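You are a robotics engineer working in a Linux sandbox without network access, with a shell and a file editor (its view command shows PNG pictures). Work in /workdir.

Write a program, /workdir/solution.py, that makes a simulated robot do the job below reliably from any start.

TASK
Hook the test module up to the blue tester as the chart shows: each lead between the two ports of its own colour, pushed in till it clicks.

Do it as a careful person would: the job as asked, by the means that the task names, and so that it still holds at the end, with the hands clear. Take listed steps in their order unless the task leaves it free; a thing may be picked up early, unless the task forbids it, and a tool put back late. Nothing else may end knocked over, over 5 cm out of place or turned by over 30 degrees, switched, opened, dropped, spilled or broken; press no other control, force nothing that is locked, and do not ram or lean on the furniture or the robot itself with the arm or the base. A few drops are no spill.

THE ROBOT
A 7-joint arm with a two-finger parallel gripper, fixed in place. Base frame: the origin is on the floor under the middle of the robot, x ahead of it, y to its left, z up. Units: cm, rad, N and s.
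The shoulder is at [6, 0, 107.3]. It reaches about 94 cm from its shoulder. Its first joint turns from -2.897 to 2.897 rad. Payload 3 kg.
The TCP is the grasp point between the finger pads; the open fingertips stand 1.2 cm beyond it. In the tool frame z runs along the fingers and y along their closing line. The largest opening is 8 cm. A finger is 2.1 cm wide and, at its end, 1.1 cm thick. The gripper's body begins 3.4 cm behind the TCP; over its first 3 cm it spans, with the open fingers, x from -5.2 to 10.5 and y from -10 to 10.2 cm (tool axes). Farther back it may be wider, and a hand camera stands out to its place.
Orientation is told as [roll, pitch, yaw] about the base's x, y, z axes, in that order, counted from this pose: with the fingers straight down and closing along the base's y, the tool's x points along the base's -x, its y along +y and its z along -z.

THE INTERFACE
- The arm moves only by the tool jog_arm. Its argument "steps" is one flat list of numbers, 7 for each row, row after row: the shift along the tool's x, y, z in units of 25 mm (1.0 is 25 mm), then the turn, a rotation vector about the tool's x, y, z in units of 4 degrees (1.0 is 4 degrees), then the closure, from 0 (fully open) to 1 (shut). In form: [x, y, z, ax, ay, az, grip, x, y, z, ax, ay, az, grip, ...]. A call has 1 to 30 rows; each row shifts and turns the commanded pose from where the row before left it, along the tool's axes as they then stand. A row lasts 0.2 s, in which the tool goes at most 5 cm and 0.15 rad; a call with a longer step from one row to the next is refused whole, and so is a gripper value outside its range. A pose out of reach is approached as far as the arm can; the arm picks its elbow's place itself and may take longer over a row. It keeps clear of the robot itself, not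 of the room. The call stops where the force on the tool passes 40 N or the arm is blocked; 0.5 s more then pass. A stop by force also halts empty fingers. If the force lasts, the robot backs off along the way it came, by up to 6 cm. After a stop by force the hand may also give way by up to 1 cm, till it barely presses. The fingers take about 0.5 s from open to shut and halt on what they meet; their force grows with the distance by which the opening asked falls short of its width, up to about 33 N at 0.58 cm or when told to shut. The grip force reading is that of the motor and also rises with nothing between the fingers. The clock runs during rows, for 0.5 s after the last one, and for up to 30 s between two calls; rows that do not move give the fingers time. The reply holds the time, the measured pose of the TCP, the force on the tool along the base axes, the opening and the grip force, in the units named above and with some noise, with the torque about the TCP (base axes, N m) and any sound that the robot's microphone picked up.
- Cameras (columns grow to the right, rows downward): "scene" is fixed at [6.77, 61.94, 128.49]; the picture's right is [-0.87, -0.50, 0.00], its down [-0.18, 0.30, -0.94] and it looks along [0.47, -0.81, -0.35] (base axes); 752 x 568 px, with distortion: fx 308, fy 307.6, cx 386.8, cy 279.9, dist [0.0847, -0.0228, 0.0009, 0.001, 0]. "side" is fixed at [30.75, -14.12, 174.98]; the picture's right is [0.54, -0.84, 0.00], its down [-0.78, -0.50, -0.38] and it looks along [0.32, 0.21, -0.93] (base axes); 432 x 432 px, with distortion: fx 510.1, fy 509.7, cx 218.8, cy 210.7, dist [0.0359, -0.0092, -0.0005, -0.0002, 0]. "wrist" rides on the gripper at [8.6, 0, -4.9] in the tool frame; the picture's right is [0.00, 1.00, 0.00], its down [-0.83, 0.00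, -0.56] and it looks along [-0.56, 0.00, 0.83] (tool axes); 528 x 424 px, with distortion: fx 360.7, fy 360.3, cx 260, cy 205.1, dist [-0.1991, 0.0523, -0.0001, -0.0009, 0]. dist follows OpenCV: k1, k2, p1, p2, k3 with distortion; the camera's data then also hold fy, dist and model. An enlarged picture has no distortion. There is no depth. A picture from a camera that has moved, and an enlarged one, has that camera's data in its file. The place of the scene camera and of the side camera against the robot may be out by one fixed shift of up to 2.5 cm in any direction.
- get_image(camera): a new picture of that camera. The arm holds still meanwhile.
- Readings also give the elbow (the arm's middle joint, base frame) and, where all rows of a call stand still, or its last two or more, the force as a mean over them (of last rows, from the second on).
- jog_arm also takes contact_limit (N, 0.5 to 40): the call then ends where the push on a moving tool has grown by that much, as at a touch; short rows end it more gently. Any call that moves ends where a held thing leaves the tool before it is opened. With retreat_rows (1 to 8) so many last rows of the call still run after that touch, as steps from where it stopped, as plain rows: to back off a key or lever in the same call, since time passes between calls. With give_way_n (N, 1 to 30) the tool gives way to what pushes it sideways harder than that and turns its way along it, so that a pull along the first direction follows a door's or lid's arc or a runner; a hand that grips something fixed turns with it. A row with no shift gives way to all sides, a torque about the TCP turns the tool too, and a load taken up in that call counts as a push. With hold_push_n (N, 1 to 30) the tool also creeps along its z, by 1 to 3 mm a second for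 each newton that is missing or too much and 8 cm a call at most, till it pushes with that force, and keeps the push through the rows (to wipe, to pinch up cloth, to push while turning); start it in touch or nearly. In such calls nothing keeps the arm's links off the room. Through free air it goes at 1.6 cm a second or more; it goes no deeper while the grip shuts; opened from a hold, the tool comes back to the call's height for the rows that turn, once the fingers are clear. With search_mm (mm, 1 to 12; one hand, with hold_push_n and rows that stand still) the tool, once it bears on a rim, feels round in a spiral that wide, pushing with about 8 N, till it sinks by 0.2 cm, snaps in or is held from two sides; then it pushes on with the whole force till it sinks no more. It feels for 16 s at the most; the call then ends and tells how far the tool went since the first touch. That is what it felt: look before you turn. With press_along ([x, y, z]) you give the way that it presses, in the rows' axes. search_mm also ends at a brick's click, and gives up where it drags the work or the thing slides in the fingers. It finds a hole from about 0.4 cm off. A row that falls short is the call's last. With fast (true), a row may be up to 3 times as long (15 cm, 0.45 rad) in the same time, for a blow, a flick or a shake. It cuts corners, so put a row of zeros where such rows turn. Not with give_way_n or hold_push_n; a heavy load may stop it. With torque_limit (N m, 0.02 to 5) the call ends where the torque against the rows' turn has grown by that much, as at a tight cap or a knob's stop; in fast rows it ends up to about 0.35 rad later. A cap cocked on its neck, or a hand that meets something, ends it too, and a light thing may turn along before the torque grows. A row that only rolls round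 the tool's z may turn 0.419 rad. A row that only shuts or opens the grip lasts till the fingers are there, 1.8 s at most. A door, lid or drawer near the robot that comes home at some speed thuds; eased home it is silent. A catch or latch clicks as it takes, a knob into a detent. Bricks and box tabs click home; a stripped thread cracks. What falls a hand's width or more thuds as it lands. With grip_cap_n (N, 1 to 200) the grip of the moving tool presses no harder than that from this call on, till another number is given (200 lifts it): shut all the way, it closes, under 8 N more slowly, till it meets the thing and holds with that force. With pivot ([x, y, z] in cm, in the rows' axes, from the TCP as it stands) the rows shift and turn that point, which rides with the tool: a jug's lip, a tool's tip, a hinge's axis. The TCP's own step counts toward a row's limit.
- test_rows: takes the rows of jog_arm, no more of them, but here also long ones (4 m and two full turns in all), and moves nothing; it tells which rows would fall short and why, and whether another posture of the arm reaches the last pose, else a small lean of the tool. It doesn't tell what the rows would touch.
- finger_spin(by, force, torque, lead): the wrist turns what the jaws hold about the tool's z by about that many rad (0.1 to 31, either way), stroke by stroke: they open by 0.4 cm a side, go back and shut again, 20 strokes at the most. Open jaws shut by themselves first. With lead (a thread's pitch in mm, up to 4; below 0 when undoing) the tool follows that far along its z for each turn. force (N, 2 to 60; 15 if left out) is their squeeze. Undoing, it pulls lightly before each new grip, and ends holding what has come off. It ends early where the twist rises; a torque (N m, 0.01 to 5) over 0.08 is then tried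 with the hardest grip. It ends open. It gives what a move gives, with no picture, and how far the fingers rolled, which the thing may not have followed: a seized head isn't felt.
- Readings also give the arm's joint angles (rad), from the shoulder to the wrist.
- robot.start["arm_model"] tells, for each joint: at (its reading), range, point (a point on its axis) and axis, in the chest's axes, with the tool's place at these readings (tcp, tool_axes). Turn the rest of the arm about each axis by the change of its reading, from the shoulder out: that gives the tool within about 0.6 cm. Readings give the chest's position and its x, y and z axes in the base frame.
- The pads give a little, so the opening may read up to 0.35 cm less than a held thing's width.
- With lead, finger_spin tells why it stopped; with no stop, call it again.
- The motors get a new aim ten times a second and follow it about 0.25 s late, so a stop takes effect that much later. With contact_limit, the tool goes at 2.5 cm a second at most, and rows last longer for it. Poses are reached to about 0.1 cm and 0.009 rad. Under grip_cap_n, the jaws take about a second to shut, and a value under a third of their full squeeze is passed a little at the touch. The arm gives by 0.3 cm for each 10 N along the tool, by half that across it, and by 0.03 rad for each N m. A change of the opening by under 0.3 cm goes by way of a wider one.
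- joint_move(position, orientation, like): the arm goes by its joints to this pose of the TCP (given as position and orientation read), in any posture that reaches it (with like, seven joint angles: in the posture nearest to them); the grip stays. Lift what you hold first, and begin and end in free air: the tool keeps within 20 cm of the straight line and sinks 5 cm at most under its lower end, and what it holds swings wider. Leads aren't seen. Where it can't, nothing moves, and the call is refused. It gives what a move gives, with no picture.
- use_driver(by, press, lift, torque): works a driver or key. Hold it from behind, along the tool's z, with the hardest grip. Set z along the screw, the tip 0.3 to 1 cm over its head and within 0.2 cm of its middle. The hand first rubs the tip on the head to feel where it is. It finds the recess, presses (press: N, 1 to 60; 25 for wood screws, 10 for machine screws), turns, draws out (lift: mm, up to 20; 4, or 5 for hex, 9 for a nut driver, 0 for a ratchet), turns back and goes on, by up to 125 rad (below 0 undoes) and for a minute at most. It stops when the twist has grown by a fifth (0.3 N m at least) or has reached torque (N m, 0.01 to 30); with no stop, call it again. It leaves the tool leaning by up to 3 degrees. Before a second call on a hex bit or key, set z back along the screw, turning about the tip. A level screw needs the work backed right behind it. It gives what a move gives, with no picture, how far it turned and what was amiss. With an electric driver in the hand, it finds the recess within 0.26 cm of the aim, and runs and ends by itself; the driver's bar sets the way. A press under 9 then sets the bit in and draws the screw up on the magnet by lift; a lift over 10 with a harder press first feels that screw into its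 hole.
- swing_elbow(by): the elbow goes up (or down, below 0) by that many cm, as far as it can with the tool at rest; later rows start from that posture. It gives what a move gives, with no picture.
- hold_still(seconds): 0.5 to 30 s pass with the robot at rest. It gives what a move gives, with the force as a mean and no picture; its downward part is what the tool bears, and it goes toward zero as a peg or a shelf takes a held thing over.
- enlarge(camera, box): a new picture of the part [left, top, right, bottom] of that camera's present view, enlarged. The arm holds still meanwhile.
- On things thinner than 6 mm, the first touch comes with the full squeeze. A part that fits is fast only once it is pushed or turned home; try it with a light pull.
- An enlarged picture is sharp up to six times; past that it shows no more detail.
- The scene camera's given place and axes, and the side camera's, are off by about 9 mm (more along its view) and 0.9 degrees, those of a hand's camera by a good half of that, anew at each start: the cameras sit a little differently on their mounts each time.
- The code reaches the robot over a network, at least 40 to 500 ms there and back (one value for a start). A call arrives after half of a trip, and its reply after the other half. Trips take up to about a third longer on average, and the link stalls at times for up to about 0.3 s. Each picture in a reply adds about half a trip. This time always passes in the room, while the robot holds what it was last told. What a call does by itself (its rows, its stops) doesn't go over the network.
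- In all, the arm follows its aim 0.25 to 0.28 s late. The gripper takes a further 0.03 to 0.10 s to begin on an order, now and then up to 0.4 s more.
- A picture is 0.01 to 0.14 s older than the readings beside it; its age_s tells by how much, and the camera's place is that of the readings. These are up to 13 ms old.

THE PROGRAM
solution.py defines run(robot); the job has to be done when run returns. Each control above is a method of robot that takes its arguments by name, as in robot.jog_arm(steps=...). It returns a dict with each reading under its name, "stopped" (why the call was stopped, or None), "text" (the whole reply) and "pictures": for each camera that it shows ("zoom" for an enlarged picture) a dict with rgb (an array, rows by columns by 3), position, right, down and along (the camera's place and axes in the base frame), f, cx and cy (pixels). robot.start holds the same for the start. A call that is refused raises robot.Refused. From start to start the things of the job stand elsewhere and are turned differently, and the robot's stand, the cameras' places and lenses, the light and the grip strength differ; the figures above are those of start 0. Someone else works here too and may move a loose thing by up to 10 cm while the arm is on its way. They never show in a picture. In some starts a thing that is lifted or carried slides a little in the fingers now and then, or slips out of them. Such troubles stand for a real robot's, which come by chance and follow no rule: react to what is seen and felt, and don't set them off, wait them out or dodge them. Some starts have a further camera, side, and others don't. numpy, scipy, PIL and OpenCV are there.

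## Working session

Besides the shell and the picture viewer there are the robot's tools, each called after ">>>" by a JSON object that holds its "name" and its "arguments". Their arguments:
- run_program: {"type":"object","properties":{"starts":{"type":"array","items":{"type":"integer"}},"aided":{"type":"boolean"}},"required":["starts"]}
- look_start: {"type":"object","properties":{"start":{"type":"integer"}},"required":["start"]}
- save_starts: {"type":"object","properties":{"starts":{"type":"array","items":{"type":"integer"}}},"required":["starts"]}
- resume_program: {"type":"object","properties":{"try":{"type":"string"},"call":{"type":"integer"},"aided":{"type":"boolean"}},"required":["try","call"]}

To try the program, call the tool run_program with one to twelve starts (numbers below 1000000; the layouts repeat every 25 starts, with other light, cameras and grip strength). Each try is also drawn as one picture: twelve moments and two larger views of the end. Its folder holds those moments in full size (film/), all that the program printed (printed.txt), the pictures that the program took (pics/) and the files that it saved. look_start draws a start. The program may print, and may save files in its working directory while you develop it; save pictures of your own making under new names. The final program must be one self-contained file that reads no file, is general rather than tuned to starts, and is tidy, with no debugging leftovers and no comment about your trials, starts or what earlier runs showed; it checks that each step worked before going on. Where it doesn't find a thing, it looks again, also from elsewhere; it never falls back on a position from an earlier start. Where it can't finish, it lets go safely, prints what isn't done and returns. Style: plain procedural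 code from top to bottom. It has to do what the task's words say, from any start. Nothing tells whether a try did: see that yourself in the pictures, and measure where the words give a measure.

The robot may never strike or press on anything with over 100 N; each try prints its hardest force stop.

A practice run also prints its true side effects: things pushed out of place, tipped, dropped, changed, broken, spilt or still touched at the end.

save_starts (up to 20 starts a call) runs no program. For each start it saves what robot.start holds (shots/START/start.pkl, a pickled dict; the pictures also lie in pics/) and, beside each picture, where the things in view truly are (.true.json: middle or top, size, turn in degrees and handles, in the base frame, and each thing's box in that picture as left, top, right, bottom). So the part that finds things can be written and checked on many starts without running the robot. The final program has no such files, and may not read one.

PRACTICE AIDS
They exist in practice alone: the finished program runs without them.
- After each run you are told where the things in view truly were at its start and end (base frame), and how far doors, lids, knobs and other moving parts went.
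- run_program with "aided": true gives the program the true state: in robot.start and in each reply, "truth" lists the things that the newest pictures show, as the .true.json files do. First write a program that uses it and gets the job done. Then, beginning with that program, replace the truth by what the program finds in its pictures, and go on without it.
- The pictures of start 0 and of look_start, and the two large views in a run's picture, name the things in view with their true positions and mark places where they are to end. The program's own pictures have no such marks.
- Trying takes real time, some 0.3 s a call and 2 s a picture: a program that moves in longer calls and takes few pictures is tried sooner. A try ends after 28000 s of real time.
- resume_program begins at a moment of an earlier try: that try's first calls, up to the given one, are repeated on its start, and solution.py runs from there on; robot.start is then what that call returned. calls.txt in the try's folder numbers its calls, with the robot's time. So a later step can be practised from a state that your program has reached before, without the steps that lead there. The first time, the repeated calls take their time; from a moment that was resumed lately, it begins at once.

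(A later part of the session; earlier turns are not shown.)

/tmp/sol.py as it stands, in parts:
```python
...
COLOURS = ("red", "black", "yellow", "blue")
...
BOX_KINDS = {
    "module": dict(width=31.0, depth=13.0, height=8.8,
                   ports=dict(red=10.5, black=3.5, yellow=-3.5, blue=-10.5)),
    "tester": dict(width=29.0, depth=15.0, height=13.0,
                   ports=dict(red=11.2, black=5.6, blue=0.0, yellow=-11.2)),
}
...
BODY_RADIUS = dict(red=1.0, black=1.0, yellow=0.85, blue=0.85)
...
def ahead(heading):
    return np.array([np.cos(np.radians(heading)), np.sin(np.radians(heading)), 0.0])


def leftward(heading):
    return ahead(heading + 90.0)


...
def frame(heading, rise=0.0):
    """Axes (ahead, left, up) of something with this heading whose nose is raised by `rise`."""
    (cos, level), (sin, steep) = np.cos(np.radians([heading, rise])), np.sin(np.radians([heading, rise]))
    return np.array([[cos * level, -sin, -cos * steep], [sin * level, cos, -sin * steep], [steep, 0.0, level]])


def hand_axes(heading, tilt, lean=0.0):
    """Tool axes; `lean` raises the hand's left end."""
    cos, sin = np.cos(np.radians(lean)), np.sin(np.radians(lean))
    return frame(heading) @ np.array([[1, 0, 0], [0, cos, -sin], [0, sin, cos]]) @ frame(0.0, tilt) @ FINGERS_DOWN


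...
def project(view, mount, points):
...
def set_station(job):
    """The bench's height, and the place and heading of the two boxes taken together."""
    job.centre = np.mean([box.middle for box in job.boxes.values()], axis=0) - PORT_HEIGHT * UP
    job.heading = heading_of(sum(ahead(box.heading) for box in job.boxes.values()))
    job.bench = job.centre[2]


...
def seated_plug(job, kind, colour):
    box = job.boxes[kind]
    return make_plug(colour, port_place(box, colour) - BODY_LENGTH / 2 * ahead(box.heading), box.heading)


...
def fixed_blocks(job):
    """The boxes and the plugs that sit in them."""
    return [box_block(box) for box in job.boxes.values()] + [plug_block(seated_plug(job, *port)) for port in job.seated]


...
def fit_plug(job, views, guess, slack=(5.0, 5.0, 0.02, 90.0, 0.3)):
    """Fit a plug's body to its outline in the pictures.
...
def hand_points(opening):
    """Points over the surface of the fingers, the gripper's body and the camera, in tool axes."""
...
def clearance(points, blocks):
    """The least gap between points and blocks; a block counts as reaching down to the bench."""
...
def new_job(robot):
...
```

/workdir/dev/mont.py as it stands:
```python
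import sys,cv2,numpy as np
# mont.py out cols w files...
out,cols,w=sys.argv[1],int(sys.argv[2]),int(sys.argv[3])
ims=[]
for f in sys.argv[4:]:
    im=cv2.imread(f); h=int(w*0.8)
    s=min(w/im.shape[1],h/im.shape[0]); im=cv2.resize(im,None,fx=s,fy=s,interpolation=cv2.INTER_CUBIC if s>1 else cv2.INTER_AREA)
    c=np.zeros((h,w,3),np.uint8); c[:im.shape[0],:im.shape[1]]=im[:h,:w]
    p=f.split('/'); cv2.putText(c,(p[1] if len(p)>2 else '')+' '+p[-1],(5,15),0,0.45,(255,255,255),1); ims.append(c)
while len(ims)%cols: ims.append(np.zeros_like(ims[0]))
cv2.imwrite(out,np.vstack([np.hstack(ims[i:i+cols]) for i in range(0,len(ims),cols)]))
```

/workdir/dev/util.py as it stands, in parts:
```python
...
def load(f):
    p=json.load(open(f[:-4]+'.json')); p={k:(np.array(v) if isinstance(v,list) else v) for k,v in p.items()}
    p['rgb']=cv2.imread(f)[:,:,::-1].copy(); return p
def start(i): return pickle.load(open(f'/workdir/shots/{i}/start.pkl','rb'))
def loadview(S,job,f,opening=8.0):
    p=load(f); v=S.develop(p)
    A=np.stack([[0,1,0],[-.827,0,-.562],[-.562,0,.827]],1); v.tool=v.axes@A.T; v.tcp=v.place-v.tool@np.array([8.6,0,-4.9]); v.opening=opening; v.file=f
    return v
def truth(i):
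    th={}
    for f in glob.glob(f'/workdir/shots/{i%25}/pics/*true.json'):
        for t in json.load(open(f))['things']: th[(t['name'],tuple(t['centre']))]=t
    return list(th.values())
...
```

View /tmp/m.png

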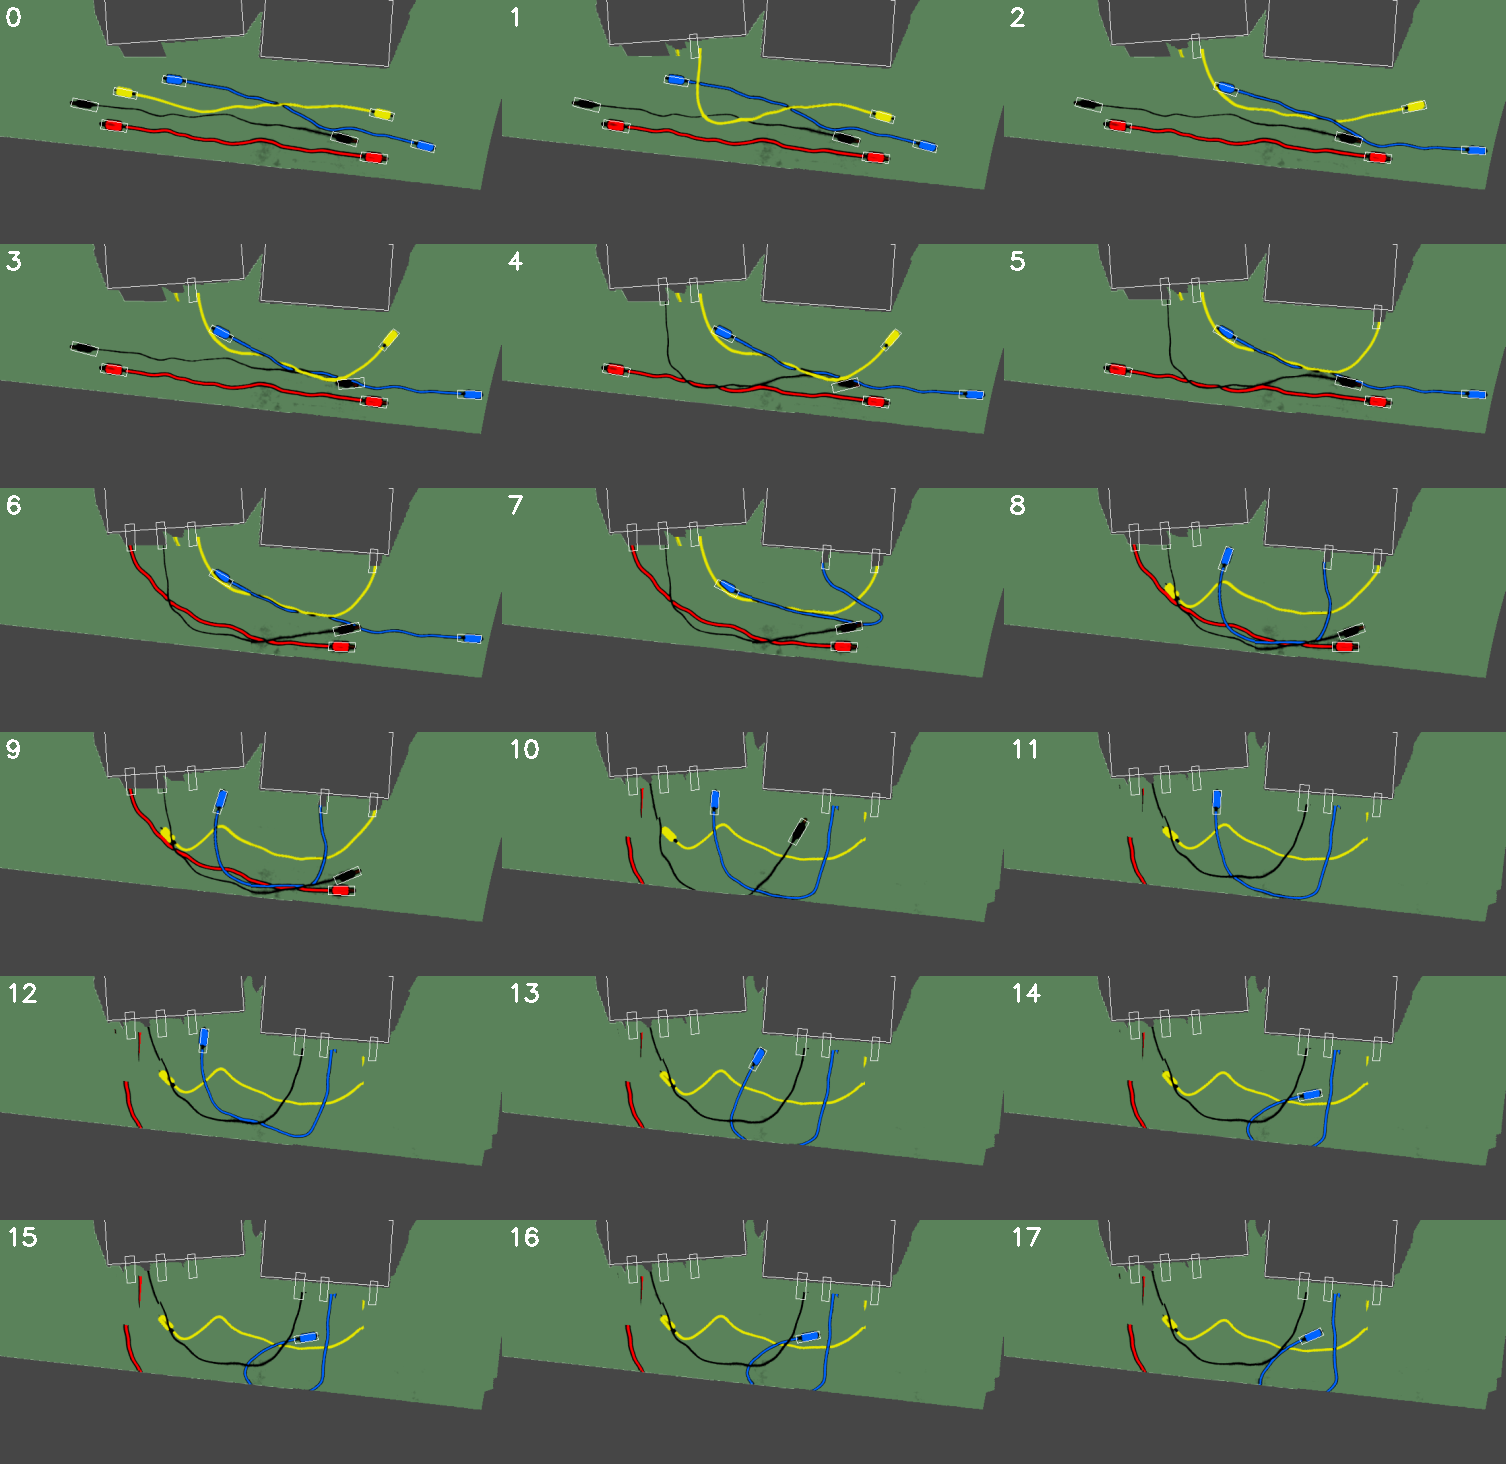

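```bash
cd /workdir; awk '$2>=400 && $2<=465' runs/009_start18/calls.txt | tr '\n' ';'; echo; ls runs/009_start18/pics/*wrist.png | sed 's/.*pics.//; s/_wrist.png//' | tr '\n' ' '
```

```text
247 403.0 s joint_move;248 404.3 s hold_still;249 404.4 s get_image;250 407.5 s joint_move;251 408.7 s hold_still;252 408.9 s get_image;253 416.6 s joint_move;254 417.9 s jog_arm;255 419.1 s hold_still;256 419.3 s get_image;257 420.8 s jog_arm;258 422.1 s hold_still;259 422.2 s get_image;260 423.4 s jog_arm;261 424.8 s jog_arm;262 426.9 s jog_arm;263 428.7 s jog_arm;264 432.4 s jog_arm;265 435.1 s jog_arm;266 438.5 s jog_arm;267 445.0 s jog_arm;268 446.1 s jog_arm;269 447.4 s jog_arm;270 448.9 s jog_arm;271 449.7 s jog_arm;272 450.6 s jog_arm;273 453.9 s joint_move;274 455.2 s hold_still;275 455.4 s get_image;276 457.7 s joint_move;277 459.0 s hold_still;278 459.1 s get_image;
000 005 008 012 016 019 023 028 032 036 039 047 050 055 059 076 088 092 097 101 119 122 127 130 149 152 157 160 170 181 185 189 193 208 219 222 227 230 244 254 258 262 265 278 288 291 296 299 316 319 324 327 348 351 356 359 375 378 381 385 388 391 395 399 402 416 427 430 433 437 441 444 447 451 454 475 478 481 485 489 492 495 499 502 520 523 526 530 533 536 539 551 554 557 561 564 568 571 581 584 587 591 595 598 601 605 608 621 624 628 632 635 638 641 645 648 668 671 674 678 681 684 687 691 695 710 713 716 720 723 726 730 734 737 757 760 764 768 771 774 777 781 784 802 805 808 812 815 818 821 825 828 849 852 855 859 862 865 868 882 885 888 892 895 898 901 
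```

```bash
cd /workdir; python dev/mont.py /tmp/m2.png 4 400 $(for s in 254 262 265 278 288 296 299 316; do ls runs/009_start18/pics/${s}_wrist.png; done) $(for s in 076 149 181 244; do ls runs/009_start18/pics/${s}_wrist.png; done)
```

```text
(no output)
```

View /tmp/m2.png

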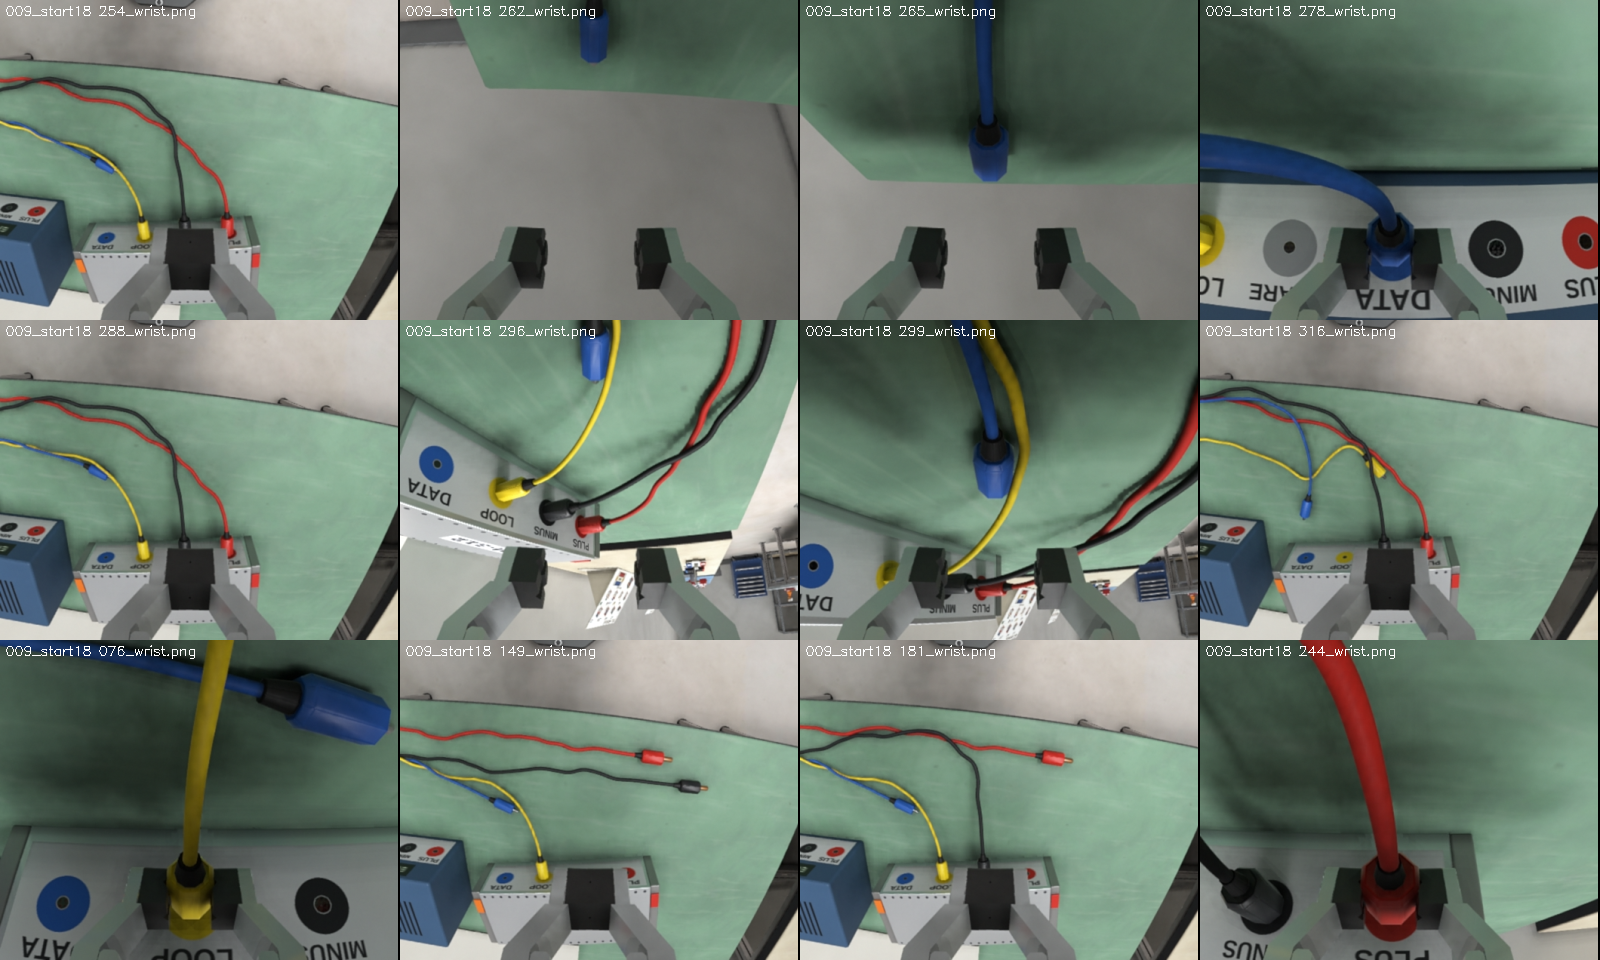

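```bash
cd /workdir; cat > /tmp/c.py <<'E'
import sys,time; sys.path.insert(0,'dev'); sys.path.insert(0,'/tmp')
from util import *; import sol as S; from sol import *
def mkjob(i):
    job=new_job(SimpleNamespace(start=start(i)))
    for t in truth(i):
        k={'test module':'module','blue tester':'tester'}.get(t['name'])
        if k:
            h=t.get('yaw_deg',t.get('turn',t.get('turned')))+90
            c=np.array(t['centre'],float); c[2]=78.8
            job.boxes[k]=SimpleNamespace(kind=k,heading=h,middle=c-ahead(h)*BOX_KINDS[k]['depth']/2)
    return job
if __name__=='__main__':
  print([t for t in truth(18) if t['name']=='test module'][0])
  for i in range(25):
    job=mkjob(i)
    if len(job.boxes)<2: print(i,'missing'); continue
    set_station(job); m,te=job.boxes['module'],job.boxes['tester']
    d=(te.middle+14.5*leftward(te.heading)-m.middle+15.5*leftward(m.heading))@frame(m.heading)
    o=f'{i} tester corner {d[:2].round(1)} dh {te.heading-m.heading:.0f} '
    for kind in BOX_KINDS:
      for colour in COLOURS:
        res=[]
        for full in (0,1):
            job.seated={(k,c) for k in BOX_KINDS for c in COLOURS if (k,c)!=(kind,colour)} if full else set()
            bl=fixed_blocks(job); box=job.boxes[kind]; r={}
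            for tilt,behind in (((30,.8),) if kind=='tester' else ((20,.6),(30,.6))):
                good=[]
                for lean in (0,-5,5,-10,10,-15,15,-20,20,-25,25,-30,30,-35,35):
                    ax=hand_axes(box.heading,tilt,lean); up=hand_axes(box.heading,0,lean)[:,2]*-1
                    pos=seated_plug(job,kind,colour).middle-behind*ahead(box.heading)+up*(1.2*np.cos(np.radians(tilt))+1.05*np.sin(np.radians(tilt))+.12-BODY_RADIUS[colour])
                    pts=pos+hand_points(3.0)@ax.T
                    if clearance(pts,bl)>0.15 and pts[:,2].min()>74.7: good.append(lean); break
                r[tilt]=good[0] if good else None
            res.append(r)
        if any(v!=0 for r in res for v in r.values()): o+=f' {kind[0]}-{colour} {res}'
    print(o)
E
python /tmp/c.py
```

```text
{'name': 'test module', 'centre': [-15.1, 73.8, 78.4], 'size': [31.0, 13.0, 8.8], 'yaw': 11.0, 'tilt': 0, 'foot_top_z': [74.0, 82.8], 'box': [562, 232, 710, 403]}
0 missing
1 missing
2 missingTraceback (most recent call last):
  File "/tmp/c.py", line 15, in <module>
    job=mkjob(i)
  File "/tmp/c.py", line 8, in mkjob
    h=t.get('yaw_deg',t.get('turn',t.get('turned')))+90
      ~~~~~~~~~~~~~~~~~~~~~~~~~~~~~~~~~~~~~~~~~~~~~~^~~
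TypeError: unsupported operand type(s) for +: 'NoneType' and 'int'
```

```bash
cd /workdir; python - <<'E'
s=open('/tmp/c.py').read()
s=s.replace("t.get('yaw_deg',t.get('turn',t.get('turned')))+90","t['yaw']+90")
s=s.replace("    return job\n","    for f in glob.glob(f'runs/008_start{i}/state.pkl'): job.boxes=pickle.load(open(f,'rb'))['boxes']\n    return job\n")
s=s.replace("if len(job.boxes)<2: print(i,'missing'); continue","if len(job.boxes)<2: continue")
open('/tmp/c.py','w').write(s)
E
python /tmp/c.py
```

```text
{'name': 'test module', 'centre': [-15.1, 73.8, 78.4], 'size': [31.0, 13.0, 8.8], 'yaw': 11.0, 'tilt': 0, 'foot_top_z': [74.0, 82.8], 'box': [562, 232, 710, 403]}
4 tester corner [-5.8 -3.6] dh -11  m-blue [{20: -20, 30: -25}, {20: -20, 30: None}]
5 tester corner [ 3.9 -4.4] dh 1 
7 tester corner [-5.1 -4.2] dh -0  m-blue [{20: -15, 30: -15}, {20: -15, 30: -15}]
8 tester corner [-3.9 -4.1] dh 1  m-blue [{20: -15, 30: -15}, {20: -15, 30: -15}]
10 tester corner [ 4.6 -4.1] dh -18  t-red [{30: 15}, {30: None}]
12 tester corner [-1.7 -4.2] dh -8  m-blue [{20: -15, 30: 0}, {20: -15, 30: 0}]
13 tester corner [ 2.1 -4.8] dh -1 
14 tester corner [-6.1 -2.9] dh -9  m-blue [{20: -30, 30: -30}, {20: None, 30: None}]
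15 tester corner [-5.  -2.7] dh -12  m-blue [{20: -25, 30: -25}, {20: -25, 30: None}]
16 tester corner [-4.8 -1.2] dh -18  m-blue [{20: -30, 30: -30}, {20: None, 30: None}]
17 tester corner [ 0.8 -3.3] dh -6 
18 tester corner [-5.3 -3.5] dh -9  m-blue [{20: -25, 30: -20}, {20: -25, 30: -20}]
20 tester corner [-1.  -2.9] dh -7 
21 tester corner [-1.7 -4.8] dh -3  m-blue [{20: -10, 30: 0}, {20: -10, 30: 0}]
24 tester corner [-4.4 -4.2] dh 1  m-blue [{20: -15, 30: -15}, {20: -15, 30: -15}]
```

```bash
cd /workdir; cat > /tmp/d.py <<'E'
import sys,time; sys.path.insert(0,'dev'); sys.path.insert(0,'/tmp')
from util import *; import sol as S; from sol import *
d='runs/009_start18'
job=new_job(SimpleNamespace(start=start(18))); st=pickle.load(open(d+'/state00.pkl','rb')); job.mount=st['mount']; job.boxes=st['boxes']; set_station(job)
for n in '047 050 088 092 254 258 288 291 316 319 427 430 433 444 447 451 454'.split():
    v=loadview(S,job,f'{d}/pics/{n}_wrist.png',0.0); o=n+' '
    for kind in BOX_KINDS:
        for c in COLOURS:
            g=seated_plug(job,kind,c); px=project(v,job.mount,g.middle)
            if not(20<px[0]<508 and 20<px[1]<400): continue
            p=fit_plug(job,[v],g,(1.0,0.1,0.1,1,1)); o+=f' |{kind[0]}{c[:3]} q{p.quality:.2f} {(p.middle-g.middle)@ahead(g.heading):.2f}'
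    print(o)
E
python /tmp/d.py
```

```text
047  |mred q0.07 0.50 |mbla q0.09 0.82 |myel q0.26 0.59 |mblu q0.24 0.51 |tred q0.29 0.34
050  |myel q0.27 0.51 |mblu q0.26 0.54 |tred q0.26 0.32 |tbla q0.02 -0.75 |tyel q0.24 0.52 |tblu q0.24 0.46
088  |mred q0.11 0.46 |mbla q0.09 0.67 |myel q0.54 0.57 |mblu q0.24 0.50 |tred q0.29 0.32
092  |mblu q0.26 0.55 |tred q0.28 0.33 |tbla q0.02 -0.67 |tyel q0.24 0.53 |tblu q0.24 0.49
254  |mred q0.60 0.41 |mbla q0.11 0.30 |myel q0.59 0.66 |mblu q0.24 0.54 |tred q0.29 0.32
258  |mblu q0.28 0.53 |tred q0.28 0.32 |tbla q0.02 -0.75 |tyel q0.64 0.46 |tblu q0.24 0.48
288  |mred q0.60 0.38 |mbla q0.18 0.09 |myel q0.56 0.64 |mblu q0.24 0.53 |tred q0.29 0.34
291  |mblu q0.28 0.52 |tred q0.28 0.33 |tbla q0.09 0.83 |tyel q0.62 0.49 |tblu q0.71 0.47
316  |mred q0.56 0.36 |mbla q0.14 -0.12 |myel q0.26 0.64 |mblu q0.24 0.52 |tred q0.31 0.33
319  |mblu q0.28 0.51 |tred q0.28 0.32 |tbla q0.02 -0.73 |tyel q0.62 0.47 |tblu q0.71 0.47
427  |mred q0.58 0.37 |mbla q0.18 -0.05 |myel q0.26 0.64 |mblu q0.24 0.52 |tred q0.29 0.32
430  |mblu q0.28 0.55 |tred q0.28 0.36 |tbla q0.11 0.20 |tyel q0.64 0.49 |tblu q0.71 0.52
433  |mred q0.76 0.49 |mbla q0.12 -0.17 |myel q0.24 0.74 |mblu q0.27 0.76 |tred q0.26 0.45 |tbla q0.15 0.11 |tblu q0.63 0.53
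444  |mred q0.00 0.00 |mbla q0.11 -0.03 |myel q0.21 0.80 |mblu q0.26 0.79
447  |tred q0.26 0.51 |tbla q0.11 0.09 |tyel q0.00 0.00 |tblu q0.65 0.56
451  |mbla q0.42 0.95 |myel q0.24 1.34 |mblu q0.27 1.29
454  |myel q0.06 0.35 |mblu q0.20 0.75
```

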